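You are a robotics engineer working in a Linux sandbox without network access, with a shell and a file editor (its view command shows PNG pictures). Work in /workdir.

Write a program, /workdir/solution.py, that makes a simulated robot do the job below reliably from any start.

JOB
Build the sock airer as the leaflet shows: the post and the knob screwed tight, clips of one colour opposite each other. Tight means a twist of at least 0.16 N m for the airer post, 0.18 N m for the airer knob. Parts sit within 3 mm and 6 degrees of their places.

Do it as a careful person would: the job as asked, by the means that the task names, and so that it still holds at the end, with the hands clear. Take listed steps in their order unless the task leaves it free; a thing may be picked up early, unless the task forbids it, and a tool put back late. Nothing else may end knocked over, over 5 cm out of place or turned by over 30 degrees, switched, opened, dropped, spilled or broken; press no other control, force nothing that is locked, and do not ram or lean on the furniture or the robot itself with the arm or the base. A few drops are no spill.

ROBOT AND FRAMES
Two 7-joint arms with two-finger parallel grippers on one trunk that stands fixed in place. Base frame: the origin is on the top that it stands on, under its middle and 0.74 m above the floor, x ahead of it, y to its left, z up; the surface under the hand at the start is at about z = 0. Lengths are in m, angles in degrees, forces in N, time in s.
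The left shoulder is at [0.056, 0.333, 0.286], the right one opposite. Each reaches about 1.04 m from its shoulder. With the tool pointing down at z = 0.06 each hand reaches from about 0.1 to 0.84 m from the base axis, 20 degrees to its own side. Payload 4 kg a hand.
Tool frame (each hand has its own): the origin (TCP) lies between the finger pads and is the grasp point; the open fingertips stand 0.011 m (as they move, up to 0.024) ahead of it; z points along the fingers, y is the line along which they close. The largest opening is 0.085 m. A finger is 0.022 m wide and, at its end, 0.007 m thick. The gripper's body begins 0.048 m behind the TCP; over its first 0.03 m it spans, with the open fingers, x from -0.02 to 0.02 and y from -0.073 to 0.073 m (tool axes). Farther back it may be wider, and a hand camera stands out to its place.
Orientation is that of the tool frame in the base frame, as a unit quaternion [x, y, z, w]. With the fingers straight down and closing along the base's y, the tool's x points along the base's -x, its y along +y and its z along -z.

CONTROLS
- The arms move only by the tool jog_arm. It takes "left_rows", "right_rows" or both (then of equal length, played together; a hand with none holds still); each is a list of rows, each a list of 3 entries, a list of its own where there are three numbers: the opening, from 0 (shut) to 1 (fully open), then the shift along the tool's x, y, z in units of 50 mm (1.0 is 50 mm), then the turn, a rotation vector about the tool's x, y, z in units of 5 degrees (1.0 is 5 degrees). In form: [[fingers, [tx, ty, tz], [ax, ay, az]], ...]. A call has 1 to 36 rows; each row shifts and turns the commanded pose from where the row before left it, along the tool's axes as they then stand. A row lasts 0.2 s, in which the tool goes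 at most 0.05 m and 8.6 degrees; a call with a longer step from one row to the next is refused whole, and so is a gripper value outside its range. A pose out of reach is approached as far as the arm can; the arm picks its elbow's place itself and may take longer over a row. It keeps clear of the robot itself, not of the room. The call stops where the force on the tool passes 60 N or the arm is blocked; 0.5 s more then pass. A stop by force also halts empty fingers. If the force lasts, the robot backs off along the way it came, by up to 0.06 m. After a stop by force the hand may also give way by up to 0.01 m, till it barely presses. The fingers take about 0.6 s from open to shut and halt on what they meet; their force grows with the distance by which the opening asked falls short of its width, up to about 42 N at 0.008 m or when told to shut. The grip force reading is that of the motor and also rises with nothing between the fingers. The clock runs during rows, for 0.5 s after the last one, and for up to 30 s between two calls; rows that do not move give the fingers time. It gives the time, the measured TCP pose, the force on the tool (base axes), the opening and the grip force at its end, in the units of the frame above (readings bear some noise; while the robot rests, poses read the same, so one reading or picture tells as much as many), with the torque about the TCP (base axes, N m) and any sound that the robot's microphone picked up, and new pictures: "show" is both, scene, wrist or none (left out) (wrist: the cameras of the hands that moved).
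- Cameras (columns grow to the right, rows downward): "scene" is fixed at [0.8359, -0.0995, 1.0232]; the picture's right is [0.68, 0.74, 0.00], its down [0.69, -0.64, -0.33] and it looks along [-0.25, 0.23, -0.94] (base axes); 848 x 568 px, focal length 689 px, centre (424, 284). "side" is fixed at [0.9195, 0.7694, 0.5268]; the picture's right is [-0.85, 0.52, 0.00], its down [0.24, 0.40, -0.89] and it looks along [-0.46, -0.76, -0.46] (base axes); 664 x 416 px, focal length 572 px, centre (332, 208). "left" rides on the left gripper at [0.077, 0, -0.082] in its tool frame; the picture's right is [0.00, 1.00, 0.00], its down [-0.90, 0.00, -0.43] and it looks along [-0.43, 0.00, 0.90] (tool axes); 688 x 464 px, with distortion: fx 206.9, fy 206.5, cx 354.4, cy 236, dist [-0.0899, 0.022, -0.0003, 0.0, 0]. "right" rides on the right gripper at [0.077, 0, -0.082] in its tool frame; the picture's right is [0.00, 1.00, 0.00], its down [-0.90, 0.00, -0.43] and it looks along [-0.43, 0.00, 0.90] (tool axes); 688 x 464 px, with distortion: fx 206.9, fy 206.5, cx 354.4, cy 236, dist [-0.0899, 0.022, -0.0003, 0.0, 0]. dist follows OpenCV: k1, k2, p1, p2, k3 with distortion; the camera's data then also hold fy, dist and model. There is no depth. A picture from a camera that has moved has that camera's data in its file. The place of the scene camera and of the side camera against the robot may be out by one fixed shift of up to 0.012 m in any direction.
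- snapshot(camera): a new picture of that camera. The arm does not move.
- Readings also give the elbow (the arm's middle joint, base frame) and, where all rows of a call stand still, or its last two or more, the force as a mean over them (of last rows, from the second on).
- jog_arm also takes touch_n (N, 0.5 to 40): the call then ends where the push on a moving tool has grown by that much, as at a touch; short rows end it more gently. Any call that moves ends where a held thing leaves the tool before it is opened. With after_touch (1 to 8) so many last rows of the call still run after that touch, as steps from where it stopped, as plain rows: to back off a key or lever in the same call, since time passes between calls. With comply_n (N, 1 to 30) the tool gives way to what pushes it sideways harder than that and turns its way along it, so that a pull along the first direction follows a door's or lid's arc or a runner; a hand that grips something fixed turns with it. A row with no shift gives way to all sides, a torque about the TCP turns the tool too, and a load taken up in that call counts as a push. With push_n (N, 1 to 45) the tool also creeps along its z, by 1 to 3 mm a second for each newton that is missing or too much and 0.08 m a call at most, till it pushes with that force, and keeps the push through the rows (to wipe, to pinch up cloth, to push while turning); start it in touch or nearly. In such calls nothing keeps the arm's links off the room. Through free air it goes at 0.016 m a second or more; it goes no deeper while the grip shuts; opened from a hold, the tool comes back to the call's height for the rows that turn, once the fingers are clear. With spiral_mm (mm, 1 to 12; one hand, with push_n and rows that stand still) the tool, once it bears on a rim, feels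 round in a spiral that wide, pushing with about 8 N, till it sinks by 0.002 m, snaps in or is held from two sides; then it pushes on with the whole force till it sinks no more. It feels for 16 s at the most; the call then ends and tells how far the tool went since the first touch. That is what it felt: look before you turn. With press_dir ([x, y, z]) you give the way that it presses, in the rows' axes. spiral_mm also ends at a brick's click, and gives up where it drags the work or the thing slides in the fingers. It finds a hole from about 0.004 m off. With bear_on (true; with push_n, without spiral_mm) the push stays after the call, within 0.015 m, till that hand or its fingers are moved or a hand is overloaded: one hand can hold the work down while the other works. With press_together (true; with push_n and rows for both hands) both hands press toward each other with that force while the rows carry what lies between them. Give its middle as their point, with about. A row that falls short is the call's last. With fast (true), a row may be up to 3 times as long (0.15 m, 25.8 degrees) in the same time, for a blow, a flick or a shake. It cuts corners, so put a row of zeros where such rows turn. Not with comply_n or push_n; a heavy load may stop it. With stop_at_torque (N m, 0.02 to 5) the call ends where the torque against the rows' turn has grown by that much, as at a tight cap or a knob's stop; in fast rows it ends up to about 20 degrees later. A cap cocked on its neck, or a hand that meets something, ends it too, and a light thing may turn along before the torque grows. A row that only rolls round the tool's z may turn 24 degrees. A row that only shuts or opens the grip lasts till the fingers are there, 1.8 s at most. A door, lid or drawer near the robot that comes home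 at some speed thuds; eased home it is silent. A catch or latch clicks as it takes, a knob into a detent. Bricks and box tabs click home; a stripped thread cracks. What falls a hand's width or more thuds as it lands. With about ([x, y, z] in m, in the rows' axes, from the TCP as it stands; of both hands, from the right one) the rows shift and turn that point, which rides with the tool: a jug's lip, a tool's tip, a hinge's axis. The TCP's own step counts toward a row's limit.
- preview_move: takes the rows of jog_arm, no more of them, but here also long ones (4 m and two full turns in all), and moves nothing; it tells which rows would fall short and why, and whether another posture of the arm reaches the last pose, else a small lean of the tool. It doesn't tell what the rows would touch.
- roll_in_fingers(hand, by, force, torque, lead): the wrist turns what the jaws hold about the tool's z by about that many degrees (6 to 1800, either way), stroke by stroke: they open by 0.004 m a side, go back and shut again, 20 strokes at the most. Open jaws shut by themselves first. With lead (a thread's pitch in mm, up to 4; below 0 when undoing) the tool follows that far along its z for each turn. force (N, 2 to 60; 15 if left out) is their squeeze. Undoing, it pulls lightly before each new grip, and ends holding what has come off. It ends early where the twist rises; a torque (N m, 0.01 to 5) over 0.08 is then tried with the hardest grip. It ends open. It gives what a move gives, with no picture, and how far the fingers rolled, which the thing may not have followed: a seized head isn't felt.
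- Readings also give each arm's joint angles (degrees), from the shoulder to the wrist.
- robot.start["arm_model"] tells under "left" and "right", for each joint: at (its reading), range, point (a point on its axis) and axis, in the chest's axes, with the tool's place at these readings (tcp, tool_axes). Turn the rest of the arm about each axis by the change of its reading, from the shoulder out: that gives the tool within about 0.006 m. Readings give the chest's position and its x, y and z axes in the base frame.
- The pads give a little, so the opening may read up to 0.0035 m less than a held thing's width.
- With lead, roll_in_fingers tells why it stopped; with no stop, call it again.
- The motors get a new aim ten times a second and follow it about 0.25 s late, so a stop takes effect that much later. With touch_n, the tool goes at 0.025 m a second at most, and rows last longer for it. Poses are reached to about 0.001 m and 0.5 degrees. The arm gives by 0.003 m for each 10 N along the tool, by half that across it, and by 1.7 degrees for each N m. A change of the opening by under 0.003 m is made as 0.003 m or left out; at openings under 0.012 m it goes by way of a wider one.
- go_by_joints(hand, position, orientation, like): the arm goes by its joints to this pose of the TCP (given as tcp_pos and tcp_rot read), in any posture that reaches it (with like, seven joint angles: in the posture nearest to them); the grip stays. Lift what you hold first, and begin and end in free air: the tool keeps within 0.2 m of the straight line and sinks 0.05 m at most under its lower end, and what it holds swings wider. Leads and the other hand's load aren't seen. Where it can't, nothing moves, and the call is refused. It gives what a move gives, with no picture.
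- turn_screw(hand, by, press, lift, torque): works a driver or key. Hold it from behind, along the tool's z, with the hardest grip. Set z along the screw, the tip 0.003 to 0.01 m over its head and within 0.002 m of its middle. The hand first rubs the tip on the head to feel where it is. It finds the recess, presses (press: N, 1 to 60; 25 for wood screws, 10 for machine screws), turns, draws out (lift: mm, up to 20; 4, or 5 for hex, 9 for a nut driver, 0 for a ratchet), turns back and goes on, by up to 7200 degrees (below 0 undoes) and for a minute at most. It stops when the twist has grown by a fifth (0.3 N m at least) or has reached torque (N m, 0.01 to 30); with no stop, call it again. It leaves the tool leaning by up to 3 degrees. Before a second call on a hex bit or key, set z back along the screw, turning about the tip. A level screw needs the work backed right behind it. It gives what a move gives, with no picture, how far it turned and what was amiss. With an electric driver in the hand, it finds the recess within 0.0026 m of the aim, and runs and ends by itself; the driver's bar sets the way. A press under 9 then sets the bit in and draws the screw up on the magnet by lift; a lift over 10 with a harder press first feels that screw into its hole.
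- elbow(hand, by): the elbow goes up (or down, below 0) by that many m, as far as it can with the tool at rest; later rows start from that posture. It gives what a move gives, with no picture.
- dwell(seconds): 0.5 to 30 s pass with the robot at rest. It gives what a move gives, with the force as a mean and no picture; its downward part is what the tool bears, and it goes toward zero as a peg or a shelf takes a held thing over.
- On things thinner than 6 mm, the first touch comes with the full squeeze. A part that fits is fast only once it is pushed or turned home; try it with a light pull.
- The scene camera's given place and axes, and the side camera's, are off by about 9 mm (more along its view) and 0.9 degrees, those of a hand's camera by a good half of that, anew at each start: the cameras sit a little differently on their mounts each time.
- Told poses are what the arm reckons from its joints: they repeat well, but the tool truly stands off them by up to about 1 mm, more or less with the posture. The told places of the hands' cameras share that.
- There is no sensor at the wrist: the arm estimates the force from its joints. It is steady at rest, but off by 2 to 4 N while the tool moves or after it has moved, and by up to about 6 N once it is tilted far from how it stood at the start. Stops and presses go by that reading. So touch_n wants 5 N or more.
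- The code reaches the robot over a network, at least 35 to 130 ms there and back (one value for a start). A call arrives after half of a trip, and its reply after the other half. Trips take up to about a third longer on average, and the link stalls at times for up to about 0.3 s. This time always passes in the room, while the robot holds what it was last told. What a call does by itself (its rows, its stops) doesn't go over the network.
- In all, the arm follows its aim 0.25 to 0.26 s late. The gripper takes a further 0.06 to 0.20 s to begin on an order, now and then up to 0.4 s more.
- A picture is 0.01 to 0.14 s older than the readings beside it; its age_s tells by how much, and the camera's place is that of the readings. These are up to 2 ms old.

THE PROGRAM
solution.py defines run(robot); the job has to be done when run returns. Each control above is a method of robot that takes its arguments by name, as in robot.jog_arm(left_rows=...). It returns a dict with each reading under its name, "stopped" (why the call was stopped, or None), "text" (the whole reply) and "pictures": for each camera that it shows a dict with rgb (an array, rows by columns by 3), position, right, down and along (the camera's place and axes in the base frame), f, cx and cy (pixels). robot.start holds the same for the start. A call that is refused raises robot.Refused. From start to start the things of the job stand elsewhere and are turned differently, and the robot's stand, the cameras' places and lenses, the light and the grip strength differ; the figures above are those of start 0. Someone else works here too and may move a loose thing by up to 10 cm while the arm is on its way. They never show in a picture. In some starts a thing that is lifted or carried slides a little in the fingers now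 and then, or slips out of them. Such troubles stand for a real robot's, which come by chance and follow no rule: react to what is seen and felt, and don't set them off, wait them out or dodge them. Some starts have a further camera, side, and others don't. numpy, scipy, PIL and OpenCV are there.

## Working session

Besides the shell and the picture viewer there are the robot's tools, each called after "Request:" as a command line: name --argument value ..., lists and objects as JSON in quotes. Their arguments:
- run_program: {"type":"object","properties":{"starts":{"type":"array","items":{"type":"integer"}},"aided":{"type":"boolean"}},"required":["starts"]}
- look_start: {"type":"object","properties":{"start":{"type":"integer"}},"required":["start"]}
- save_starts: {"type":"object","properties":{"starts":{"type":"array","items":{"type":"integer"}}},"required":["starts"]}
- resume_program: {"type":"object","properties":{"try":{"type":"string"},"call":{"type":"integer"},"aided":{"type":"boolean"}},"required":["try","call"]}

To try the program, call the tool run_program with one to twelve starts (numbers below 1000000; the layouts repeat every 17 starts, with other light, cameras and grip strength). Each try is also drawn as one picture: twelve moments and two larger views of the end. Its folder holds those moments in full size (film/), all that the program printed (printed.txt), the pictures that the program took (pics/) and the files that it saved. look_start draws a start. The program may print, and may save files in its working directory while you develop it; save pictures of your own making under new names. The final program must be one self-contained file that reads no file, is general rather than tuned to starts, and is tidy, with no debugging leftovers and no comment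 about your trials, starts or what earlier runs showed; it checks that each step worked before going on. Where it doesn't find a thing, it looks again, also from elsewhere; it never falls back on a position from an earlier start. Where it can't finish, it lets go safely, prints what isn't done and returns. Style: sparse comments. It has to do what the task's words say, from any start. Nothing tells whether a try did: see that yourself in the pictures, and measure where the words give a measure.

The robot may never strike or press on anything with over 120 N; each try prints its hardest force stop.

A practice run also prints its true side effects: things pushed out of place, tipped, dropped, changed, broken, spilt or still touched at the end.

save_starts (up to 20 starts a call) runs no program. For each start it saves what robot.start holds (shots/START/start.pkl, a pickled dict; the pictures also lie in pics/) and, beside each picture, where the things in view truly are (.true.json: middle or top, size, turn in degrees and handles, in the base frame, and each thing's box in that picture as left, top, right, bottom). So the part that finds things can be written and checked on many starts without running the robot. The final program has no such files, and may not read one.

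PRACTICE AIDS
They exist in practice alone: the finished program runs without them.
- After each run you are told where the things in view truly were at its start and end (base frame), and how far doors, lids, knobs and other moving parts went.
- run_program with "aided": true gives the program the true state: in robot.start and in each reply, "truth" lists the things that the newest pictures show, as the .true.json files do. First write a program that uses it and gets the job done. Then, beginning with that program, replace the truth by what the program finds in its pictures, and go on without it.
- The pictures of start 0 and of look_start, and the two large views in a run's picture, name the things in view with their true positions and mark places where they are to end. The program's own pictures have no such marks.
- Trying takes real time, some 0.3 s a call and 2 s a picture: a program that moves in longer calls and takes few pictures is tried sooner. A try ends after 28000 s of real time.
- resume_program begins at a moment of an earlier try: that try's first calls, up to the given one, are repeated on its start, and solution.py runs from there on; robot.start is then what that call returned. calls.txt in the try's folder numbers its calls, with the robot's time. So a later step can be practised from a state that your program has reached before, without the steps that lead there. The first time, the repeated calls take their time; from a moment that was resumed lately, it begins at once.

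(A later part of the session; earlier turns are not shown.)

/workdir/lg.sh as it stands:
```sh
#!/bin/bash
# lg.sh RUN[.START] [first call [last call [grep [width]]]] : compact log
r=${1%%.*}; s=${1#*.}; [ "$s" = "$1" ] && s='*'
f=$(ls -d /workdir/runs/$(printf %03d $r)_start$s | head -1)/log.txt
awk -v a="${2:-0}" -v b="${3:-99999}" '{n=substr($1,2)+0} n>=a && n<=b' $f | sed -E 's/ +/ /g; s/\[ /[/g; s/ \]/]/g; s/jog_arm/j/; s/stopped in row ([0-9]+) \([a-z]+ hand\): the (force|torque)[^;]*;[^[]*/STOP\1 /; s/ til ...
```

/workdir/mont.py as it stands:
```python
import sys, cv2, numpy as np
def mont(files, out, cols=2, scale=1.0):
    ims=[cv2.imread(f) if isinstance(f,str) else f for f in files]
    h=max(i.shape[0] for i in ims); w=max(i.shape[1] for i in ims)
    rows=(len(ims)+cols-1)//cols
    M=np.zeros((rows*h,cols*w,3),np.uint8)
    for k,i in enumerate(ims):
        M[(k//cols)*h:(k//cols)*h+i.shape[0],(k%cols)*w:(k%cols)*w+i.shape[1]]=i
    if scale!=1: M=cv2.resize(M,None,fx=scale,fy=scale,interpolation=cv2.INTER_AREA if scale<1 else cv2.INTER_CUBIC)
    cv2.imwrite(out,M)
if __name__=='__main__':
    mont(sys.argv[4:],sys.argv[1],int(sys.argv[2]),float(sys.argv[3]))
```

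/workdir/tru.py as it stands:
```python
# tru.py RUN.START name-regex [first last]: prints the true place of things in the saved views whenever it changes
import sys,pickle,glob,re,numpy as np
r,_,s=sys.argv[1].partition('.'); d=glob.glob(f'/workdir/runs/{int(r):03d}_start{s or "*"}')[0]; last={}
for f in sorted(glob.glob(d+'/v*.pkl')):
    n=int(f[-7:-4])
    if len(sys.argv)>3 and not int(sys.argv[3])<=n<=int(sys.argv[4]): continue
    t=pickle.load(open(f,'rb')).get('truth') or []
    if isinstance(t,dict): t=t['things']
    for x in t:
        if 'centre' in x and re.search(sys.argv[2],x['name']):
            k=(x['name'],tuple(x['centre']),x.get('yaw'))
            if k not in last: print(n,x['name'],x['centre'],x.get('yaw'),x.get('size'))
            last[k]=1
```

Request:
run_program --starts '[148,149,150,151,152,153,154,155,156,157,158,159]' --aided true

```text
start 148: the program ran to its end; ended at 1335 s after 891 calls; force stops 0; side effects: none; picture: runs/042_start148/film.png
truly, at the start (base frame, m): airer foot middle [0.482, 0.066, 0.021], turned -65.0 degrees; airer hub middle [0.481, -0.137, 0.014], turned 91.0 degrees; airer arm middle [0.606, 0.31, 0.07], turned 90.0 degrees; orange sock clip middle [0.606, 0.411, 0.047], turned 90.0 degrees; airer arm middle [0.55, 0.31, 0.07], turned 90.0 degrees; blue sock clip middle [0.494, 0.411, 0.047], turned 90.0 degrees; airer arm middle [0.494, 0.31, 0.07], turned 90.0 degrees; orange sock clip middle [0.55, 0.411, 0.047], turned 90.0 degrees; airer arm middle [0.438, 0.31, 0.07], turned 90.0 degrees; blue sock clip middle [0.438, 0.411, 0.047], turned 90.0 degrees; lock disc middle [0.575, -0.134, 0.009], turned 56.0 degrees; airer post middle [0.512, -0.243, 0.019], turned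 11.0 degrees; airer knob middle [0.6, -0.211, 0.019], turned 34.0 degrees; airer arm tray middle [0.522, 0.351, 0.037], turned 90.0 degrees; sock airer leaflet middle [0.222, -0.007, 0.133], turned 73.0 degrees; airer post tray middle [0.542, -0.186, 0.009], turned 91.0 degrees
truly, at the end (base frame, m): airer foot middle [0.481, 0.066, 0.021], turned -68.0 degrees; airer hub middle [0.481, 0.065, 0.128], turned 101.0 degrees; airer arm middle [0.469, 0.129, 0.132], turned 101.0 degrees; orange sock clip middle [0.606, 0.411, 0.047], turned 90.0 degrees; airer arm middle [0.417, 0.053, 0.132], turned -169.0 degrees; blue sock clip middle [0.494, 0.41, 0.047], turned 90.0 degrees; airer arm middle [0.493, 0.002, 0.132], turned -79.0 degrees; orange sock clip middle [0.55, 0.411, 0.047], turned 90.0 degrees; airer arm middle [0.544, 0.077, 0.132], turned 11.0 degrees; blue sock clip middle [0.438, 0.41, 0.047], turned 90.0 degrees; lock disc middle [0.481, 0.065, 0.154], turned 99.0 degrees; airer post middle [0.481, 0.066, 0.1], turned -129.0 degrees; airer knob middle [0.461, 0.145, 0.019], turned 106.0 degrees; airer arm tray middle [0.522, 0.35, 0.037], turned 90.0 degrees; thread tape reel middle [0.138, -0.457, 0.023], turned 90.0 degrees; thread tape reel middle [0.14, -0.46, 0.008], turned 90.0 degrees
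[883 t1323 p204] FAIL the fingers find no room beside the part

start 149: the program ran to its end; ended at 839 s after 512 calls; force stops 0; side effects: none; picture: runs/042_start149/film.png
truly, at the start (base frame, m): airer foot middle [0.528, -0.095, 0.021], turned 163.0 degrees; airer hub middle [0.499, -0.369, 0.014], turned -84.0 degrees; airer arm middle [0.621, 0.138, 0.07], turned 99.0 degrees; orange sock clip middle [0.606, 0.238, 0.047], turned 99.0 degrees; airer arm middle [0.566, 0.13, 0.07], turned 99.0 degrees; blue sock clip middle [0.495, 0.222, 0.047], turned 99.0 degrees; airer arm middle [0.511, 0.121, 0.07], turned 99.0 degrees; orange sock clip middle [0.551, 0.23, 0.047], turned 99.0 degrees; airer arm middle [0.455, 0.113, 0.07], turned 99.0 degrees; blue sock clip middle [0.44, 0.213, 0.047], turned 99.0 degrees; lock disc middle [0.586, -0.329, 0.009], turned 98.0 degrees; airer post middle [0.554, -0.462, 0.019], turned 3.0 degrees; airer knob middle [0.6, -0.428, 0.023], turned 98.0 degrees; airer arm tray middle [0.532, 0.166, 0.037], turned 99.0 degrees; airer post tray middle [0.534, -0.388, 0.009], turned 98.0 degrees; sock airer leaflet middle [0.223, 0.0, 0.133], turned 93.0 degrees
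truly, at the end (base frame, m): airer foot middle [0.528, -0.095, 0.021], turned 163.0 degrees; airer hub middle [0.528, -0.095, 0.128], turned -92.0 degrees; airer arm middle [0.531, -0.031, 0.132], turned 88.0 degrees; orange sock clip middle [0.606, 0.238, 0.047], turned 99.0 degrees; airer arm middle [0.464, -0.093, 0.132], turned 178.0 degrees; blue sock clip middle [0.495, 0.222, 0.047], turned 99.0 degrees; airer arm middle [0.525, -0.16, 0.132], turned -92.0 degrees; orange sock clip middle [0.551, 0.23, 0.047], turned 99.0 degrees; airer arm middle [0.593, -0.098, 0.132], turned -2.0 degrees; blue sock clip middle [0.44, 0.213, 0.047], turned 99.0 degrees; lock disc middle [0.528, -0.095, 0.154], turned 148.0 degrees; airer post middle [0.528, -0.095, 0.1], turned -58.0 degrees; airer knob middle [0.528, -0.095, 0.181], turned -150.0 degrees; blue pyjama top middle [0.496, 0.679, 0.035], its own corners (two of the hem, then the upper outer ends) [[0.472, 0.739, 0.001], [0.519, 0.688, 0.001], [0.485, 0.573, 0.001], [0.457, 0.654, 0.001]], the middle of its top edge [0.474, 0.663, 0.077], 17% lying open; sock airer leaflet middle [0.223, 0.0, 0.133], turned 93.0 degrees; airer post tray middle [0.534, -0.388, 0.009], turned 98.0 degrees

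start 150: the program ran to its end; ended at 949 s after 555 calls; force stops 0; side effects: none; picture: runs/042_start150/film.png
truly, at the start (base frame, m): airer foot middle [0.474, -0.12, 0.021], turned 176.0 degrees; airer hub middle [0.464, -0.325, 0.014], turned 90.0 degrees; airer arm middle [0.62, 0.141, 0.07], turned 96.0 degrees; orange sock clip middle [0.609, 0.242, 0.047], turned 96.0 degrees; airer arm middle [0.565, 0.135, 0.07], turned 96.0 degrees; blue sock clip middle [0.498, 0.229, 0.047], turned 96.0 degrees; airer arm middle [0.509, 0.129, 0.07], turned 96.0 degrees; orange sock clip middle [0.553, 0.236, 0.047], turned 96.0 degrees; airer arm middle [0.453, 0.122, 0.07], turned 96.0 degrees; blue sock clip middle [0.442, 0.223, 0.047], turned 96.0 degrees; lock disc middle [0.559, -0.325, 0.009], turned -30.0 degrees; airer post middle [0.481, -0.43, 0.019], turned 11.0 degrees; airer knob middle [0.583, -0.439, 0.019], turned 82.0 degrees; airer arm tray middle [0.532, 0.173, 0.037], turned 96.0 degrees; airer post tray middle [0.524, -0.375, 0.009], turned 90.0 degrees; sock airer leaflet middle [0.232, -0.062, 0.133], turned 100.0 degrees
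truly, at the end (base frame, m): airer foot middle [0.474, -0.12, 0.021], turned 175.0 degrees; airer hub middle [0.475, -0.121, 0.128], turned 86.0 degrees; airer arm middle [0.48, -0.056, 0.132], turned 86.0 degrees; orange sock clip middle [0.609, 0.242, 0.047], turned 96.0 degrees; airer arm middle [0.41, -0.116, 0.132], turned 176.0 degrees; blue sock clip middle [0.498, 0.229, 0.047], turned 96.0 degrees; airer arm middle [0.47, -0.185, 0.132], turned -94.0 degrees; orange sock clip middle [0.553, 0.236, 0.047], turned 96.0 degrees; airer arm middle [0.539, -0.126, 0.132], turned -4.0 degrees; blue sock clip middle [0.442, 0.223, 0.047], turned 96.0 degrees; lock disc middle [0.475, -0.121, 0.154], turned 9.0 degrees; airer post middle [0.474, -0.12, 0.1], turned 152.0 degrees; airer knob middle [0.474, -0.12, 0.181], turned -70.0 degrees; sock airer leaflet middle [0.232, -0.062, 0.133], turned 100.0 degrees; blue pyjama top middle [0.496, 0.679, 0.035], its own corners (two of the hem, then the upper outer ends) [[0.472, 0.739, 0.001], [0.519, 0.688, 0.001], [0.485, 0.573, 0.001], [0.457, 0.654, 0.001]], the middle of its top edge [0.474, 0.663, 0.077], 17% lying open; airer arm tray middle [0.532, 0.173, 0.037], turned 96.0 degrees

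start 151: the program ran to its end; ended at 1017 s after 640 calls; force stops 0; side effects: none; picture: runs/042_start151/film.png
truly, at the start (base frame, m): airer foot middle [0.441, 0.117, 0.021], turned 54.0 degrees; airer hub middle [0.401, -0.16, 0.014], turned -11.0 degrees; airer arm middle [0.566, 0.33, 0.07], turned 84.0 degrees; orange sock clip middle [0.577, 0.431, 0.047], turned 84.0 degrees; airer arm middle [0.51, 0.336, 0.07], turned 84.0 degrees; blue sock clip middle [0.465, 0.443, 0.047], turned 84.0 degrees; airer arm middle [0.455, 0.342, 0.07], turned 84.0 degrees; orange sock clip middle [0.521, 0.437, 0.047], turned 84.0 degrees; airer arm middle [0.399, 0.348, 0.07], turned 84.0 degrees; blue sock clip middle [0.41, 0.448, 0.047], turned 84.0 degrees; lock disc middle [0.504, -0.135, 0.009], turned -107.0 degrees; airer post middle [0.475, -0.2, 0.019], turned -136.0 degrees; airer knob middle [0.534, -0.225, 0.023], turned 90.0 degrees; sock airer leaflet middle [0.175, 0.02, 0.133], turned 95.0 degrees; airer arm tray middle [0.487, 0.38, 0.037], turned 84.0 degrees; airer post tray middle [0.474, -0.175, 0.009], turned 90.0 degrees
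truly, at the end (base frame, m): airer foot middle [0.442, 0.116, 0.021], turned 55.0 degrees; airer hub middle [0.442, 0.117, 0.128], turned 16.0 degrees; airer arm middle [0.424, 0.179, 0.132], turned 106.0 degrees; orange sock clip middle [0.577, 0.431, 0.047], turned 84.0 degrees; airer arm middle [0.38, 0.099, 0.132], turned -164.0 degrees; blue sock clip middle [0.465, 0.443, 0.047], turned 84.0 degrees; airer arm middle [0.46, 0.055, 0.132], turned -74.0 degrees; orange sock clip middle [0.521, 0.437, 0.047], turned 84.0 degrees; airer arm middle [0.504, 0.134, 0.132], turned 16.0 degrees; blue sock clip middle [0.41, 0.448, 0.047], turned 84.0 degrees; lock disc middle [0.356, -0.04, 0.013], turned 58.0 degrees; airer post middle [0.442, 0.116, 0.1], turned -68.0 degrees; airer knob middle [0.534, -0.225, 0.023], turned 90.0 degrees; airer arm tray middle [0.487, 0.38, 0.037], turned 84.0 degrees; airer post tray middle [0.474, -0.175, 0.009], turned 90.0 degrees; thread tape reel middle [0.088, -0.457, 0.023], turned 90.0 degrees
[634 t1006 p137] FAIL a part is not where it was

start 152: the program ran to its end; ended at 809 s after 464 calls; force stops 0; side effects: none; picture: runs/042_start152/film.png
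truly, at the start (base frame, m): airer foot middle [0.49, 0.07, 0.021], turned -45.0 degrees; airer hub middle [0.445, -0.15, 0.014], turned 41.0 degrees; airer arm middle [0.603, 0.318, 0.07], turned 87.0 degrees; orange sock clip middle [0.608, 0.419, 0.047], turned 87.0 degrees; airer arm middle [0.547, 0.321, 0.07], turned 87.0 degrees; blue sock clip middle [0.496, 0.425, 0.047], turned 87.0 degrees; airer arm middle [0.491, 0.324, 0.07], turned 87.0 degrees; orange sock clip middle [0.552, 0.422, 0.047], turned 87.0 degrees; airer arm middle [0.435, 0.327, 0.07], turned 87.0 degrees; blue sock clip middle [0.44, 0.428, 0.047], turned 87.0 degrees; lock disc middle [0.584, -0.125, 0.009], turned 90.0 degrees; airer post middle [0.472, -0.244, 0.019], turned 4.0 degrees; airer knob middle [0.579, -0.212, 0.019], turned -101.0 degrees; airer arm tray middle [0.521, 0.364, 0.037], turned 87.0 degrees; airer post tray middle [0.524, -0.175, 0.009], turned 90.0 degrees; thread tape reel middle [0.138, -0.457, 0.023], turned 90.0 degrees
truly, at the end (base frame, m): airer foot middle [0.491, 0.069, 0.021], turned -44.0 degrees; airer hub middle [0.492, 0.069, 0.128], turned 97.0 degrees; airer arm middle [0.484, 0.133, 0.132], turned 97.0 degrees; orange sock clip middle [0.608, 0.419, 0.047], turned 87.0 degrees; airer arm middle [0.427, 0.062, 0.132], turned -173.0 degrees; blue sock clip middle [0.496, 0.425, 0.047], turned 87.0 degrees; airer arm middle [0.499, 0.005, 0.132], turned -83.0 degrees; orange sock clip middle [0.552, 0.422, 0.047], turned 87.0 degrees; airer arm middle [0.556, 0.077, 0.132], turned 7.0 degrees; blue sock clip middle [0.44, 0.428, 0.047], turned 87.0 degrees; lock disc middle [0.491, 0.07, 0.154], turned 123.0 degrees; airer post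 middle [0.491, 0.069, 0.1], turned -80.0 degrees; airer knob middle [0.491, 0.069, 0.181], turned -93.0 degrees; airer arm tray middle [0.521, 0.364, 0.037], turned 87.0 degrees; airer post tray middle [0.522, -0.175, 0.009], turned 90.0 degrees; sock airer leaflet middle [0.237, 0.063, 0.133], turned 93.0 degrees

start 153: the program ran to its end; ended at 646 s after 426 calls; force stops 0; side effects: none; picture: runs/042_start153/film.png
truly, at the start (base frame, m): airer foot middle [0.487, 0.071, 0.021], turned 154.0 degrees; airer hub middle [0.474, -0.193, 0.014], turned -112.0 degrees; airer arm middle [0.599, 0.263, 0.07], turned 86.0 degrees; orange sock clip middle [0.607, 0.364, 0.047], turned 86.0 degrees; airer arm middle [0.543, 0.267, 0.07], turned 86.0 degrees; blue sock clip middle [0.495, 0.372, 0.047], turned 86.0 degrees; airer arm middle [0.488, 0.271, 0.07], turned 86.0 degrees; orange sock clip middle [0.551, 0.368, 0.047], turned 86.0 degrees; airer arm middle [0.432, 0.275, 0.07], turned 86.0 degrees; blue sock clip middle [0.439, 0.376, 0.047], turned 86.0 degrees; lock disc middle [0.584, -0.175, 0.009], turned 90.0 degrees; airer post middle [0.521, -0.313, 0.019], turned 11.0 degrees; airer knob middle [0.584, -0.275, 0.023], turned 90.0 degrees; sock airer leaflet middle [0.223, -0.043, 0.133], turned 94.0 degrees; airer post tray middle [0.524, -0.225, 0.009], turned 90.0 degrees; airer arm tray middle [0.518, 0.31, 0.037], turned 86.0 degrees
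truly, at the end (base frame, m): airer foot middle [0.487, 0.071, 0.021], turned 154.0 degrees; airer hub middle [0.457, -0.188, 0.014], turned -105.0 degrees; airer arm middle [0.599, 0.263, 0.07], turned 86.0 degrees; orange sock clip middle [0.607, 0.364, 0.047], turned 86.0 degrees; airer arm middle [0.543, 0.267, 0.07], turned 86.0 degrees; blue sock clip middle [0.495, 0.372, 0.047], turned 86.0 degrees; airer arm middle [0.488, 0.271, 0.07], turned 86.0 degrees; orange sock clip middle [0.551, 0.368, 0.047], turned 86.0 degrees; airer arm middle [0.432, 0.275, 0.07], turned 86.0 degrees; blue sock clip middle [0.439, 0.376, 0.047], turned 86.0 degrees; lock disc middle [0.564, -0.156, 0.009], turned 98.0 degrees; airer post middle [0.531, -0.309, 0.019], turned -79.0 degrees; airer knob middle [0.567, -0.199, 0.023], turned 89.0 degrees; airer arm tray middle [0.518, 0.31, 0.037], turned 86.0 degrees; airer post tray middle [0.51, -0.215, 0.009], turned 97.0 degrees; thread tape reel middle [0.138, -0.507, 0.023], turned 90.0 degrees
[419 t636 p79] FAIL the fingers did not close on the part

start 154: the program ran to its end; ended at 959 s after 580 calls; force stops 0; side effects: none; picture: runs/042_start154/film.png
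truly, at the start (base frame, m): airer foot middle [0.462, -0.037, 0.021], turned -161.0 degrees; airer hub middle [0.466, -0.299, 0.014], turned 88.0 degrees; airer arm middle [0.606, 0.176, 0.07], turned 89.0 degrees; orange sock clip middle [0.607, 0.278, 0.047], turned 89.0 degrees; airer arm middle [0.55, 0.177, 0.07], turned 89.0 degrees; blue sock clip middle [0.495, 0.28, 0.047], turned 89.0 degrees; airer arm middle [0.494, 0.178, 0.07], turned 89.0 degrees; orange sock clip middle [0.551, 0.279, 0.047], turned 89.0 degrees; airer arm middle [0.438, 0.179, 0.07], turned 89.0 degrees; blue sock clip middle [0.439, 0.281, 0.047], turned 89.0 degrees; lock disc middle [0.555, -0.305, 0.009], turned 65.0 degrees; airer post middle [0.476, -0.433, 0.019], turned -20.0 degrees; airer knob middle [0.593, -0.373, 0.019], turned -122.0 degrees; airer arm tray middle [0.522, 0.219, 0.037], turned 89.0 degrees; sock airer leaflet middle [0.214, 0.023, 0.133], turned 95.0 degrees; airer post tray middle [0.524, -0.351, 0.009], turned 88.0 degrees
truly, at the end (base frame, m): airer foot middle [0.461, -0.037, 0.021], turned -164.0 degrees; airer hub middle [0.461, -0.037, 0.128], turned 87.0 degrees; airer arm middle [0.465, 0.027, 0.132], turned 87.0 degrees; orange sock clip middle [0.607, 0.278, 0.047], turned 89.0 degrees; airer arm middle [0.397, -0.035, 0.132], turned 177.0 degrees; blue sock clip middle [0.495, 0.28, 0.047], turned 89.0 degrees; airer arm middle [0.458, -0.102, 0.132], turned -93.0 degrees; orange sock clip middle [0.551, 0.279, 0.047], turned 89.0 degrees; airer arm middle [0.526, -0.041, 0.132], turned -3.0 degrees; blue sock clip middle [0.439, 0.281, 0.047], turned 89.0 degrees; lock disc middle [0.461, -0.038, 0.154], turned 104.0 degrees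; airer post middle [0.461, -0.037, 0.1], turned 120.0 degrees; airer knob middle [0.461, -0.037, 0.181], turned 38.0 degrees; blue pyjama top middle [0.496, 0.729, 0.035], its own corners (two of the hem, then the upper outer ends) [[0.472, 0.789, 0.001], [0.519, 0.738, 0.001], [0.485, 0.623, 0.001], [0.457, 0.704, 0.001]], the middle of its top edge [0.475, 0.713, 0.077], 17% lying open; sock airer leaflet middle [0.209, 0.024, 0.133], turned 94.0 degrees; airer post tray middle [0.524, -0.351, 0.009], turned 88.0 degrees

start 155: the program ran to its end; ended at 1101 s after 674 calls; force stops 0; side effects: none; picture: runs/042_start155/film.png
truly, at the start (base frame, m): airer foot middle [0.461, -0.013, 0.021], turned -174.0 degrees; airer hub middle [0.414, -0.225, 0.014], turned 90.0 degrees; airer arm middle [0.562, 0.24, 0.07], turned 91.0 degrees; orange sock clip middle [0.561, 0.341, 0.047], turned 91.0 degrees; airer arm middle [0.506, 0.239, 0.07], turned 91.0 degrees; blue sock clip middle [0.449, 0.34, 0.047], turned 91.0 degrees; airer arm middle [0.45, 0.239, 0.07], turned 91.0 degrees; orange sock clip middle [0.505, 0.341, 0.047], turned 91.0 degrees; airer arm middle [0.394, 0.238, 0.07], turned 91.0 degrees; blue sock clip middle [0.393, 0.34, 0.047], turned 91.0 degrees; lock disc middle [0.534, -0.225, 0.009], turned 90.0 degrees; airer post middle [0.485, -0.285, 0.019], turned 109.0 degrees; airer knob middle [0.534, -0.325, 0.023], turned 90.0 degrees; airer arm tray middle [0.477, 0.28, 0.037], turned 91.0 degrees; airer post tray middle [0.474, -0.275, 0.009], turned 90.0 degrees; sock airer leaflet middle [0.2, 0.005, 0.133], turned 82.0 degrees
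truly, at the end (base frame, m): airer foot middle [0.461, -0.013, 0.021], turned -174.0 degrees; airer hub middle [0.462, -0.013, 0.128], turned 90.0 degrees; airer arm middle [0.462, 0.051, 0.132], turned 90.0 degrees; orange sock clip middle [0.561, 0.341, 0.047], turned 91.0 degrees; airer arm middle [0.397, -0.013, 0.132], turned 180.0 degrees; blue sock clip middle [0.449, 0.34, 0.047], turned 91.0 degrees; airer arm middle [0.462, -0.078, 0.132], turned -90.0 degrees; orange sock clip middle [0.505, 0.341, 0.047], turned 91.0 degrees; airer arm middle [0.526, -0.014, 0.132], turned 0.0 degrees; blue sock clip middle [0.393, 0.34, 0.047], turned 91.0 degrees; lock disc middle [0.461, -0.014, 0.154], turned 114.0 degrees; airer post middle [0.461, -0.013, 0.1], turned 154.0 degrees; airer knob middle [0.461, -0.013, 0.181], turned 129.0 degrees; sock airer leaflet middle [0.2, 0.005, 0.133], turned 82.0 degrees; airer arm tray middle [0.478, 0.28, 0.037], turned 91.0 degrees; airer post tray middle [0.474, -0.275, 0.009], turned 90.0 degrees

start 156: the program ran to its end; ended at 1131 s after 754 calls; force stops 0; side effects: sa knob on the floor; picture: runs/042_start156/film.png
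truly, at the start (base frame, m): airer foot middle [0.469, -0.014, 0.021], turned -152.0 degrees; airer hub middle [0.467, -0.287, 0.014], turned 117.0 degrees; airer arm middle [0.608, 0.184, 0.07], turned 90.0 degrees; orange sock clip middle [0.608, 0.285, 0.047], turned 90.0 degrees; airer arm middle [0.552, 0.184, 0.07], turned 90.0 degrees; blue sock clip middle [0.496, 0.285, 0.047], turned 90.0 degrees; airer arm middle [0.496, 0.184, 0.07], turned 90.0 degrees; orange sock clip middle [0.552, 0.285, 0.047], turned 90.0 degrees; airer arm middle [0.44, 0.184, 0.07], turned 90.0 degrees; blue sock clip middle [0.44, 0.285, 0.047], turned 90.0 degrees; lock disc middle [0.597, -0.267, 0.009], turned 175.0 degrees; airer post middle [0.48, -0.404, 0.019], turned 156.0 degrees; airer knob middle [0.595, -0.35, 0.019], turned -124.0 degrees; airer arm tray middle [0.524, 0.225, 0.037], turned 90.0 degrees; sock airer leaflet middle [0.216, 0.008, 0.133], turned 83.0 degrees; airer post tray middle [0.526, -0.326, 0.009], turned 83.0 degrees
truly, at the end (base frame, m): airer foot middle [0.466, -0.012, 0.021], turned -169.0 degrees; airer hub middle [0.467, -0.013, 0.128], turned -175.0 degrees; airer arm middle [0.461, 0.052, 0.132], turned 95.0 degrees; orange sock clip middle [0.608, 0.285, 0.047], turned 90.0 degrees; airer arm middle [0.402, -0.019, 0.132], turned -175.0 degrees; blue sock clip middle [0.496, 0.285, 0.047], turned 90.0 degrees; airer arm middle [0.473, -0.077, 0.132], turned -85.0 degrees; orange sock clip middle [0.552, 0.285, 0.047], turned 90.0 degrees; airer arm middle [0.531, -0.007, 0.132], turned 5.0 degrees; blue sock clip middle [0.44, 0.285, 0.047], turned 90.0 degrees; lock disc middle [0.467, -0.013, 0.154], turned -174.0 degrees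; airer post middle [0.466, -0.012, 0.1], turned -89.0 degrees; airer knob middle [1.723, 0.636, -0.725], turned 36.0 degrees; airer post tray middle [0.527, -0.329, 0.009], turned 82.0 degrees; blue pyjama top middle [0.496, 0.729, 0.035], its own corners (two of the hem, then the upper outer ends) [[0.472, 0.789, 0.001], [0.519, 0.738, 0.001], [0.485, 0.623, 0.001], [0.457, 0.704, 0.001]], the middle of its top edge [0.475, 0.713, 0.077], 17% lying open; airer arm tray middle [0.524, 0.225, 0.037], turned 90.0 degrees
[749 t1122 p174] FAIL the knob is nowhere to be seen

start 157: the program ran to its end; ended at 800 s after 470 calls; force stops 0; side effects: none; picture: runs/042_start157/film.png
truly, at the start (base frame, m): airer foot middle [0.528, 0.013, 0.021], turned 95.0 degrees; airer hub middle [0.489, -0.175, 0.014], turned -7.0 degrees; airer arm middle [0.613, 0.271, 0.07], turned 92.0 degrees; orange sock clip middle [0.609, 0.373, 0.047], turned 92.0 degrees; airer arm middle [0.557, 0.269, 0.07], turned 92.0 degrees; blue sock clip middle [0.498, 0.369, 0.047], turned 92.0 degrees; airer arm middle [0.501, 0.267, 0.07], turned 92.0 degrees; orange sock clip middle [0.554, 0.371, 0.047], turned 92.0 degrees; airer arm middle [0.445, 0.265, 0.07], turned 92.0 degrees; blue sock clip middle [0.442, 0.367, 0.047], turned 92.0 degrees; lock disc middle [0.596, -0.185, 0.009], turned 94.0 degrees; airer post middle [0.541, -0.32, 0.019], turned 7.0 degrees; airer knob middle [0.602, -0.285, 0.023], turned 94.0 degrees; airer arm tray middle [0.528, 0.31, 0.037], turned 92.0 degrees; sock airer leaflet middle [0.219, -0.047, 0.133], turned 99.0 degrees; airer post tray middle [0.539, -0.238, 0.009], turned 94.0 degrees
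truly, at the end (base frame, m): airer foot middle [0.528, 0.012, 0.021], turned 95.0 degrees; airer hub middle [0.528, 0.012, 0.128], turned 24.0 degrees; airer arm middle [0.501, 0.071, 0.132], turned 114.0 degrees; orange sock clip middle [0.609, 0.373, 0.047], turned 92.0 degrees; airer arm middle [0.469, -0.014, 0.132], turned -156.0 degrees; blue sock clip middle [0.498, 0.369, 0.047], turned 92.0 degrees; airer arm middle [0.554, -0.046, 0.132], turned -66.0 degrees; orange sock clip middle [0.553, 0.371, 0.047], turned 92.0 degrees; airer arm middle [0.586, 0.039, 0.132], turned 24.0 degrees; blue sock clip middle [0.442, 0.367, 0.047], turned 92.0 degrees; lock disc middle [0.528, 0.012, 0.154], turned 83.0 degrees; airer post middle [0.528, 0.012, 0.1], turned -81.0 degrees; airer knob middle [0.528, 0.012, 0.181], turned -51.0 degrees; airer post tray middle [0.539, -0.238, 0.009], turned 94.0 degrees; airer arm tray middle [0.528, 0.31, 0.037], turned 92.0 degrees; sock airer leaflet middle [0.219, -0.047, 0.133], turned 99.0 degrees

start 158: the program ran to its end; ended at 703 s after 448 calls; force stops 0; side effects: none; picture: runs/042_start158/film.png
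truly, at the start (base frame, m): airer foot middle [0.516, 0.008, 0.021], turned 156.0 degrees; airer hub middle [0.478, -0.19, 0.014], turned -162.0 degrees; airer arm middle [0.608, 0.284, 0.07], turned 90.0 degrees; orange sock clip middle [0.608, 0.385, 0.047], turned 90.0 degrees; airer arm middle [0.552, 0.284, 0.07], turned 90.0 degrees; blue sock clip middle [0.496, 0.385, 0.047], turned 90.0 degrees; airer arm middle [0.496, 0.284, 0.07], turned 90.0 degrees; orange sock clip middle [0.552, 0.385, 0.047], turned 90.0 degrees; airer arm middle [0.44, 0.284, 0.07], turned 90.0 degrees; blue sock clip middle [0.44, 0.385, 0.047], turned 90.0 degrees; lock disc middle [0.601, -0.202, 0.009], turned 103.0 degrees; airer post middle [0.491, -0.322, 0.019], turned 18.0 degrees; airer knob middle [0.602, -0.272, 0.023], turned 94.0 degrees; airer arm tray middle [0.524, 0.325, 0.037], turned 90.0 degrees; sock airer leaflet middle [0.201, 0.05, 0.133], turned 92.0 degrees; airer post tray middle [0.538, -0.227, 0.009], turned 94.0 degrees
truly, at the end (base frame, m): airer foot middle [0.516, 0.008, 0.021], turned 156.0 degrees; airer hub middle [0.471, -0.148, 0.02], turned -163.0 degrees; airer arm middle [0.608, 0.284, 0.07], turned 90.0 degrees; orange sock clip middle [0.608, 0.385, 0.047], turned 90.0 degrees; airer arm middle [0.552, 0.284, 0.07], turned 90.0 degrees; blue sock clip middle [0.496, 0.385, 0.047], turned 90.0 degrees; airer arm middle [0.496, 0.284, 0.07], turned 90.0 degrees; orange sock clip middle [0.552, 0.385, 0.047], turned 90.0 degrees; airer arm middle [0.44, 0.284, 0.07], turned 90.0 degrees; blue sock clip middle [0.44, 0.385, 0.047], turned 90.0 degrees; lock disc middle [0.601, -0.202, 0.009], turned 103.0 degrees; airer post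 middle [0.516, 0.008, 0.1], turned -173.0 degrees; airer knob middle [0.602, -0.272, 0.023], turned 94.0 degrees; airer arm tray middle [0.524, 0.325, 0.037], turned 90.0 degrees; airer post tray middle [0.538, -0.227, 0.009], turned 94.0 degrees; thread tape reel middle [0.138, -0.507, 0.023], turned 90.0 degrees
[442 t693 p93] FAIL a part is not where it was

start 159: the program ran to its end; ended at 695 s after 523 calls; force stops 0; side effects: none; picture: runs/042_start159/film.png
truly, at the start (base frame, m): airer foot middle [0.508, 0.057, 0.021], turned 172.0 degrees; airer hub middle [0.508, -0.162, 0.014], turned -18.0 degrees; airer arm middle [0.604, 0.273, 0.07], turned 87.0 degrees; orange sock clip middle [0.61, 0.374, 0.047], turned 87.0 degrees; airer arm middle [0.548, 0.276, 0.07], turned 87.0 degrees; blue sock clip middle [0.498, 0.38, 0.047], turned 87.0 degrees; airer arm middle [0.492, 0.279, 0.07], turned 87.0 degrees; orange sock clip middle [0.554, 0.377, 0.047], turned 87.0 degrees; airer arm middle [0.436, 0.282, 0.07], turned 87.0 degrees; blue sock clip middle [0.442, 0.383, 0.047], turned 87.0 degrees; lock disc middle [0.603, -0.178, 0.009], turned -31.0 degrees; airer post middle [0.497, -0.245, 0.019], turned -15.0 degrees; airer knob middle [0.584, -0.275, 0.023], turned 90.0 degrees; airer arm tray middle [0.522, 0.319, 0.037], turned 87.0 degrees; sock airer leaflet middle [0.246, -0.022, 0.133], turned 84.0 degrees; airer post tray middle [0.524, -0.225, 0.009], turned 90.0 degrees
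truly, at the end (base frame, m): airer foot middle [0.508, 0.057, 0.021], turned 172.0 degrees; airer hub middle [0.508, -0.162, 0.014], turned -18.0 degrees; airer arm middle [0.604, 0.273, 0.07], turned 87.0 degrees; orange sock clip middle [0.61, 0.374, 0.047], turned 87.0 degrees; airer arm middle [0.548, 0.276, 0.07], turned 87.0 degrees; blue sock clip middle [0.498, 0.38, 0.047], turned 87.0 degrees; airer arm middle [0.492, 0.279, 0.07], turned 87.0 degrees; orange sock clip middle [0.554, 0.377, 0.047], turned 87.0 degrees; airer arm middle [0.436, 0.282, 0.07], turned 87.0 degrees; blue sock clip middle [0.442, 0.383, 0.047], turned 87.0 degrees; lock disc middle [0.603, -0.178, 0.009], turned -31.0 degrees; airer post middle [0.676, 0.086, 0.015], turned -164.0 degrees; airer knob middle [0.584, -0.275, 0.023], turned 90.0 degrees; airer arm tray middle [0.522, 0.319, 0.037], turned 87.0 degrees; airer post tray middle [0.524, -0.225, 0.009], turned 90.0 degrees; thread tape reel middle [0.138, -0.507, 0.023], turned 90.0 degrees
[515 t682 p117] FAIL the fingers did not close on the part
```

```bash
cd /workdir; for s in 148 149 150 151 152 153 154 155 156 157 158 159; do echo "== $s $(./lg.sh 42.$s 0 9999 'TROUBLE|DROP|STEP (1|4|10|11) ' 200 | sed 's/.*TROUBLE //; s/.*NOTE DROP.*/D/; s/.*STEP \([0-9]*\).*/S\1/' | grep -v 'has left' | cut -c1-22 | uniq -c | tr -s ' ' | tr '\n' ';')"; done; grep -h 'NOTE sits' runs/042*/log.txt | head -0; for s in 149 150 152 154 155 157; do ./lg.sh 42.$s 0 9999 'STEP 2|sits' | sed '/STEP 2/q' | awk '/sits/{printf "%s ",$NF}'; echo; done
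```

```text
== 148  1 S1; 1 D; 1 a part is not where it; 1 D; 1 S4; 1 D; 1 a part is not where it; 1 S10; 1 D; 1 S11; 1 D; 4 the knob is nowhere to; 1 the fingers find no ro; 5 the knob is nowhere to; 1 the fingers find no ro;
== 149  1 S1; 2 D; 1 S4; 1 D; 1 S10; 1 D; 1 S11; 1 D;
== 150  1 S1; 2 D; 1 S4; 1 D; 1 S10; 1 D; 1 S11; 1 D;
== 151  1 S1; 1 D; 1 S4; 1 D; 1 S10; 1 D; 11 a part is not where it;
== 152  1 S1; 2 D; 1 S4; 1 D; 1 S10; 1 D; 1 S11; 1 D;
== 153  1 S1; 1 D; 11 the fingers did not cl;
== 154  1 S1; 2 D; 1 S4; 1 D; 1 S10; 1 D; 1 S11; 1 D;
== 155  1 S1; 2 D; 1 S4; 1 D; 8 the part does not go i; 1 S10; 1 D; 1 S11; 1 D;
== 156  1 S1; 2 D; 1 S4; 1 D; 1 S10; 1 D; 1 S11; 1 D; 11 the knob is nowhere to;
== 157  1 S1; 2 D; 1 S4; 1 D; 1 S10; 1 D; 1 S11; 1 D;
== 158  1 S1; 1 D; 1 a part is not where it; 1 D; 1 S4; 1 D; 11 a part is not where it;
== 159  1 S1; 2 D; 1 a part is not where it; 3 the fingers did not cl; 1 the post is nowhere to; 5 the fingers did not cl;
0.08 0.14 0.70 
0.11 0.06 0.80 
0.80 
0.17 0.28 0.09 0.18 0.71 
0.20 0.27 0.21 0.15 0.84 
0.09 0.17 0.69 
```

```bash
cd /workdir && ./lg.sh 42.153 40 125 'NOTE|j r|fit POST' 150 | grep -v 'POST \[[0-9]*\] 0.[0-4]' | cut -c1-135 | tail -32
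```

```text
[87 t125 p18] j r 3 [519.3 -319.4 109.1] F [0.3, 1.5, -0.7] Tz 0.20 w 36.70 q [37 35 52 118 -57 36 -124] 
[88 t126 p18] j r 3 [518.7 -320.5 58.8] F [1.3, -0.9, -0.6] Tz 0.16 w 36.70 q [31 40 44 120 -68 30 -114] 
[90 t127 p19] fit POST [19] 0.78 [601.63 -314.46 14.99] tilt 86.90 hd -176.90 d [-0.09 -0.52 -0.4 0. 0. -0.]
[91 t130 p19] j r 10 {'touch_n': 7} [519.2 -320.2 31.5] F [1.0, -1.0, 1.7] Tz 0.01 w 37.30 q [28 43 40 120 -75 27 -108] 
[92 t136 p19] j r 2 [519.7 -319.6 31.6] F [1.1, -0.1, 2.1] Tz 0.15 w 32.10 q [29 43 40 120 -74 27 -109] 
[92 t136 p19] NOTE TROUBLE the fingers did not close on the part
[95 t140 p19] j r 2 [519.1 -320.2 31.2] F [-0.1, 0.0, -0.2] Tz 0.20 w 44.00 q [28 43 39 120 -75 27 -108] 
[96 t141 p19] j r 4 [519. -320.7 55.8] F [-2.0, 0.4, 0.2] Tz 0.00 w 44.00 q [31 40 43 120 -68 30 -114] 
[97 t143 p19] j r 6 [519. -322. 234.5] F [-0.7, 0.5, -1.0] Tz -0.04 w 44.00 q [50 25 69 107 -35 54 -143] 
[98 t147 p19] j r 19 [425.1 193.7 263.5] F [-0.4, -0.5, 0.1] Tz 0.15 w 44.00 q [63 51 29 37 -22 95 -91] 
[99 t148 p19] j r 2 [428.7 196.7 262.6] F [-0.1, -0.3, 0.5] Tz 0.15 w 44.00 q [63 52 29 35 -23 96 -91] 
[101 t150 p20] NOTE sits -0.03 0.23 0.13
[102 t151 p20] j r 3 [475.9 161.6 262.6] F [0.0, 0.0, -0.4] Tz 0.25 w 44.00 q [58 52 31 35 -24 96 -101] 
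[103 t152 p20] j r 2 [475.8 161.6 262.3] F [-0.1, 0.1, -0.2] Tz 0.24 w 44.00 q [58 52 31 35 -24 96 -101] 
[105 t153 p21] NOTE sits -0.24 0.99 0.34
[106 t155 p21] j r 2 [448.4 139.3 263.] F [1.1, 0.0, -2.2] Tz 0.07 w 44.00 q [63 46 34 49 -24 90 -98] 
[107 t156 p21] j r 2 [448. 139.4 243.2] F [-1.2, 1.0, 0.0] Tz 0.11 w 44.00 q [64 46 34 52 -24 87 -98] 
[110 t160 p22] j r 13 [469.5 -284.6 243.7] F [0.0, -1.3, -1.5] Tz 0.22 w 44.00 q [25 18 25 98 -8 66 10] 
[111 t162 p22] j r 2 [469.9 -284.6 234.9] F [0.2, -0.5, -0.6] Tz 0.25 w 44.00 q [25 19 25 99 -9 64 10] 
[113 t163 p23] fit POST [23] 0.50 [512.72 -318.79 15.09] tilt 87.05 hd 3.44 d [-0.35 -1.18 -5.9 -0.08 0.05 0.]
[113 t163 p23] fit POST [23] 0.74 [602.53 -314.65 15.12] tilt 87.10 hd -178.31 d [0.02 2.33 1.89 1.65 0.1 -0.09]
[114 t164 p23] j r 2 [480.2 -315.4 234.9] F [-1.4, 0.4, -0.7] Tz 0.23 w 44.00 q [23 20 29 98 -11 65 10] 
[115 t166 p23] j r 5 [479.7 -315.5 105.4] F [-1.2, 0.6, 0.5] Tz 0.12 w 44.00 q [18 31 24 109 -18 43 16] 
[117 t167 p24] fit POST [24] 0.66 [602.32 -313.79 15.12] tilt 87.17 hd -176.81 d [0.01 -0.87 0.18 -1.49 0.07 0.08]
[118 t169 p24] j r 2 [479.8 -315.5 105.7] F [-1.2, 0.5, 0.5] Tz 0.12 w 37.30 q [18 31 24 109 -18 43 16] 
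[119 t170 p24] j r 2 [480.1 -315.4 108.6] F [-0.7, 1.2, -1.2] Tz 0.14 w 37.30 q [18 31 24 109 -18 44 16] 
[120 t175 p24] j r 25 [522.6 -318.7 109.4] F [0.7, 0.2, -0.3] Tz 0.10 w 37.30 q [44 40 64 117 -63 43 -120] 
[121 t177 p24] j r 3 [522.1 -319.7 58.8] F [0.7, 1.4, 0.3] Tz -0.07 w 37.30 q [39 45 56 120 -74 38 -110] 
[123 t178 p25] fit POST [25] 0.75 [602.52 -313.64 15.16] tilt 87.17 hd -176.81 d [-0.04 -0.14 -0.2 0. -0. -0.]
[124 t181 p25] j r 10 {'touch_n': 7} [520.9 -318.8 32.1] F [-0.1, -0.2, 0.4] Tz 0.17 w 37.30 q [36 48 52 121 -81 37 -104] 
[125 t186 p25] j r 2 [520.8 -318.9 32.] F [-0.1, 0.7, 1.9] Tz -0.02 w 32.40 q [36 48 52 120 -81 37 -104] 
[125 t186 p25] NOTE TROUBLE the fingers did not close on the part
```

```bash
cd /workdir && python3 dv.py 42.153 24 25 -25 && cp view/a.png view/b.png; ./lg.sh 42.159 0 9999 'NOTE T|w [0-9.]+ q' 150 | grep -B2 'did not close' | cut -c1-120 | head -9;  ./lg.sh 42.159 0 9999 'fit POST|did not close' 110 | grep -B2 'did not close' | head -3
```

```text
[185 t250 p40] j r 22 {'touch_n': 7} [633.2 77.3 43.3] F [-1.7, -0.6, 3.5] Tz 0.10 w 36.70 q [42 85 20 2 -6 100 66] 
[186 t252 p40] j r 2 [633. 76.3 41.] F [-0.7, -0.5, -0.1] Tz 0.02 w 0.00 q [42 84 20 2 -6 99 66] 
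[186 t252 p40] NOTE TROUBLE the fingers did not close on the part
--
[228 t309 p50] j r 31 {'touch_n': 7} [628.1 62.4 46.3] F [-0.9, -0.8, -1.5] Tz 0.17 w 36.70 q [40 84 13 2 -1 102 55] 
[229 t310 p50] j r 2 [628.1 62.4 46.3] F [-0.9, -0.7, -1.5] Tz 0.18 w 0.00 q [40 84 13 2 -1 102 55] 
[229 t310 p50] NOTE TROUBLE the fingers did not close on the part
--
[271 t372 p60] j r 31 {'touch_n': 7} [629.5 62.6 45.7] F [-1.0, -0.5, -0.5] Tz 0.34 w 36.70 q [40 84 18 1 -6 102 56] 
[178 t240 p39] fit POST [39] 0.70 [676.63 13.39 12.23] tilt 88.08 hd 105.67 d [-1.17 -0.13 0.16 0.36 1.02 -0.0
[184 t247 p40] fit POST [40] 0.69 [676.84 12.82 11.8] tilt 88.08 hd 105.67 d [0.4 -0.05 -0.62 -0. -0. -0.]
[186 t252 p40] NOTE TROUBLE the fingers did not close on the part
```

View /workdir/view/b.png

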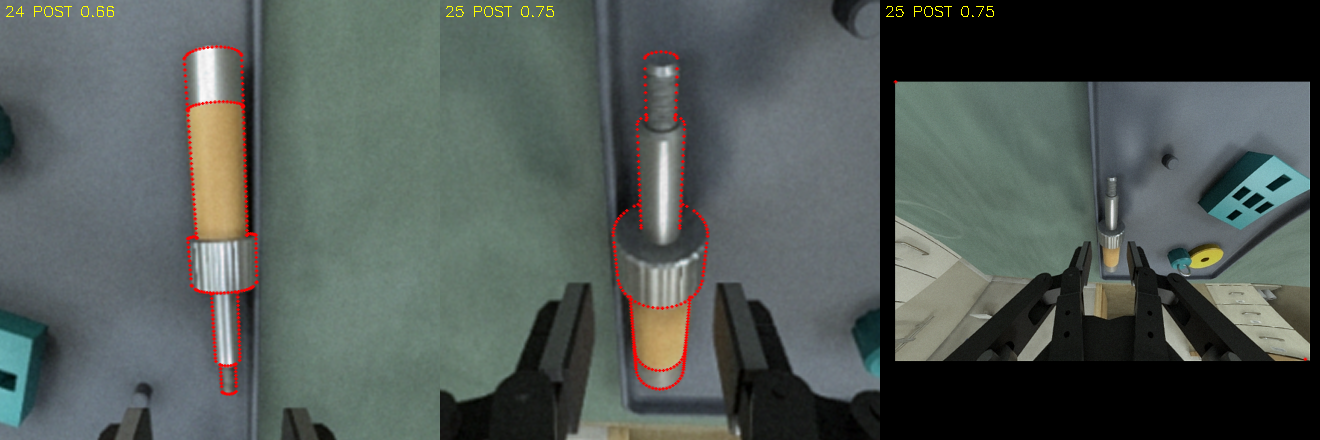

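```bash
cd /workdir && ./lg.sh 42.155 0 9999 'STEP 4|NOTE|touch_n|spiral|fit (HUB|FOOT|POST)' 150 | sed -n '/STEP 4/,$p' | sed -n '/NOTE off/,$p' | cut -c1-128 | head -24; python3 tru.py 42.155 'airer (hub|post|foot)$' | tail -14
```

```text
[237 t426 p45] NOTE off [0.21 -0.65 0.39 -0.07 -0.46 0.]
[238 t429 p45] j r 10 {'touch_n': 6} [461.2 -12.2 198.] F [1.0, -0.5, 0.0] Tz 0.12 w 56.00 q [37 33 -2 82 1 65 -34] 
[239 t433 p45] j r 18 {'touch_n': 6} [461.4 -12.2 190.7] F [-0.3, 0.7, -1.4] Tz 0.25 w 56.00 q [37 33 -2 83 1 64 -34] 
[240 t436 p45] j r 36 {'touch_n': 6} [461.4 -12.9 177.3] F [-0.1, -0.2, 1.0] Tz 0.21 w 56.00 q [36 34 -2 84 1 62 -34] STOP14 
[242 t438 p46] fit HUB [46] 0.83 [462.08 -12.29 154.79] tilt 0.06 hd 4.56 d [0.02 -0.02 0.03 0.03 -0.02 0.02]
[242 t438 p46] fit HUB [46] 0.83 [462.1 -12.29 154.81] tilt 0.07 hd 4.56 d [0.04 -0.02 0.05 0.02 -0.03 0.02]
[242 t438 p46] fit HUB [46] 0.83 [462.1 -12.29 154.81] tilt 0.07 hd 4.56 d [0.04 -0.02 0.05 0.02 -0.03 0.02]
[242 t438 p46] NOTE depth 36.79 [-0.03 0.36] 0.06
[243 t443 p46] j r 5 {'push_n': 8, 'spiral_mm': 2.5} [460.9 -13.3 141.] F [-0.7, 0.7, 1.9] Tz 0.25 w 56.00 q [36 36 -2 88 1 56 -
[243 t443 p46] NOTE spiral stopped in row 5 (right hand): it sank and bears again, or is held from two sides; the commanded pose
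[245 t444 p47] fit HUB [47] 0.74 [461.89 -12.68 118.16] tilt 0.72 hd 4.59 d [0.03 -0.02 -0.02 -0.12 -0.16 -0.01]
[245 t444 p47] fit HUB [47] 0.74 [461.92 -12.68 118.18] tilt 0.74 hd 4.59 d [0.06 -0.02 0. -0.12 -0.21 -0.]
[245 t444 p47] fit HUB [47] 0.74 [461.92 -12.68 118.18] tilt 0.74 hd 4.59 d [0.06 -0.02 0. -0.12 -0.21 -0.]
[245 t444 p47] NOTE depth 0.16 [-0.3 -0.3] 0.72
[251 t451 p48] fit FOOT [48] 0.99 [462.13 -12.36 -0.24] hd 4.59 d [0.07 0.29 -0.24 0. 0. -0.]
[251 t451 p48] fit HUB [48] 0.94 [461.91 -12.37 116.58] tilt 0.64 hd 4.61 d [-0.22 0.02 -1.42 0.47 -0.44 0.03]
[251 t451 p48] NOTE sits -1.42 0.64 0.94
[255 t454 p49] fit HUB [49] 0.88 [461.78 -12.58 117.64] hd 4.56 d [-0.37 -0.19 -0.36 0. 0. -0.03]
[260 t464 p50] fit HUB [50] 0.80 [460.9 -14.62 123.22] hd 5.20 d [-1.03 -1.96 5.22 0. 0. 0.64]
[264 t468 p51] fit HUB [51] 0.98 [464.29 -12.2 114.81] hd 5.06 d [2.53 0.18 -3.19 0. 0. 0.5]
[267 t473 p52] fit HUB [52] 0.99 [460.63 -9.68 113.88] hd 5.20 d [-0.91 2.99 -4.12 0. 0. 0.65]
[270 t477 p53] fit HUB [53] 0.98 [462.31 -11.09 115.4] hd 5.06 d [0.66 1.45 -2.6 0. 0. 0.5]
[274 t482 p54] fit HUB [54] 0.99 [459.55 -13.49 114.35] hd 4.91 d [-2.29 -0.73 -3.65 0. 0. 0.35]
[277 t485 p55] fit HUB [55] 0.87 [462.63 -10.52 122.01] hd 5.01 d [1.02 1.99 4.01 0. 0. 0.45]
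45 airer hub [0.462, -0.013, 0.188] 95.0 [0.056, 0.056, 0.02]
46 airer hub [0.461, -0.012, 0.165] 95.0 [0.056, 0.056, 0.02]
47 airer hub [0.461, -0.013, 0.128] 95.0 [0.056, 0.056, 0.02]
62 airer hub [0.461, -0.013, 0.129] 94.0 [0.056, 0.056, 0.02]
63 airer hub [0.461, -0.014, 0.128] 95.0 [0.056, 0.056, 0.02]
65 airer hub [0.461, -0.013, 0.129] 95.0 [0.056, 0.056, 0.02]
68 airer hub [0.461, -0.014, 0.129] 94.0 [0.056, 0.056, 0.02]
71 airer hub [0.461, -0.014, 0.129] 95.0 [0.056, 0.056, 0.02]
78 airer hub [0.462, -0.013, 0.128] 95.0 [0.056, 0.056, 0.02]
93 airer hub [0.461, -0.013, 0.128] 94.0 [0.056, 0.056, 0.02]
94 airer hub [0.461, -0.013, 0.129] 92.0 [0.056, 0.056, 0.02]
100 airer hub [0.462, -0.013, 0.128] 90.0 [0.056, 0.056, 0.02]
107 airer hub [0.462, -0.013, 0.128] 89.0 [0.056, 0.056, 0.02]
108 airer hub [0.462, -0.014, 0.128] 90.0 [0.056, 0.056, 0.02]
```

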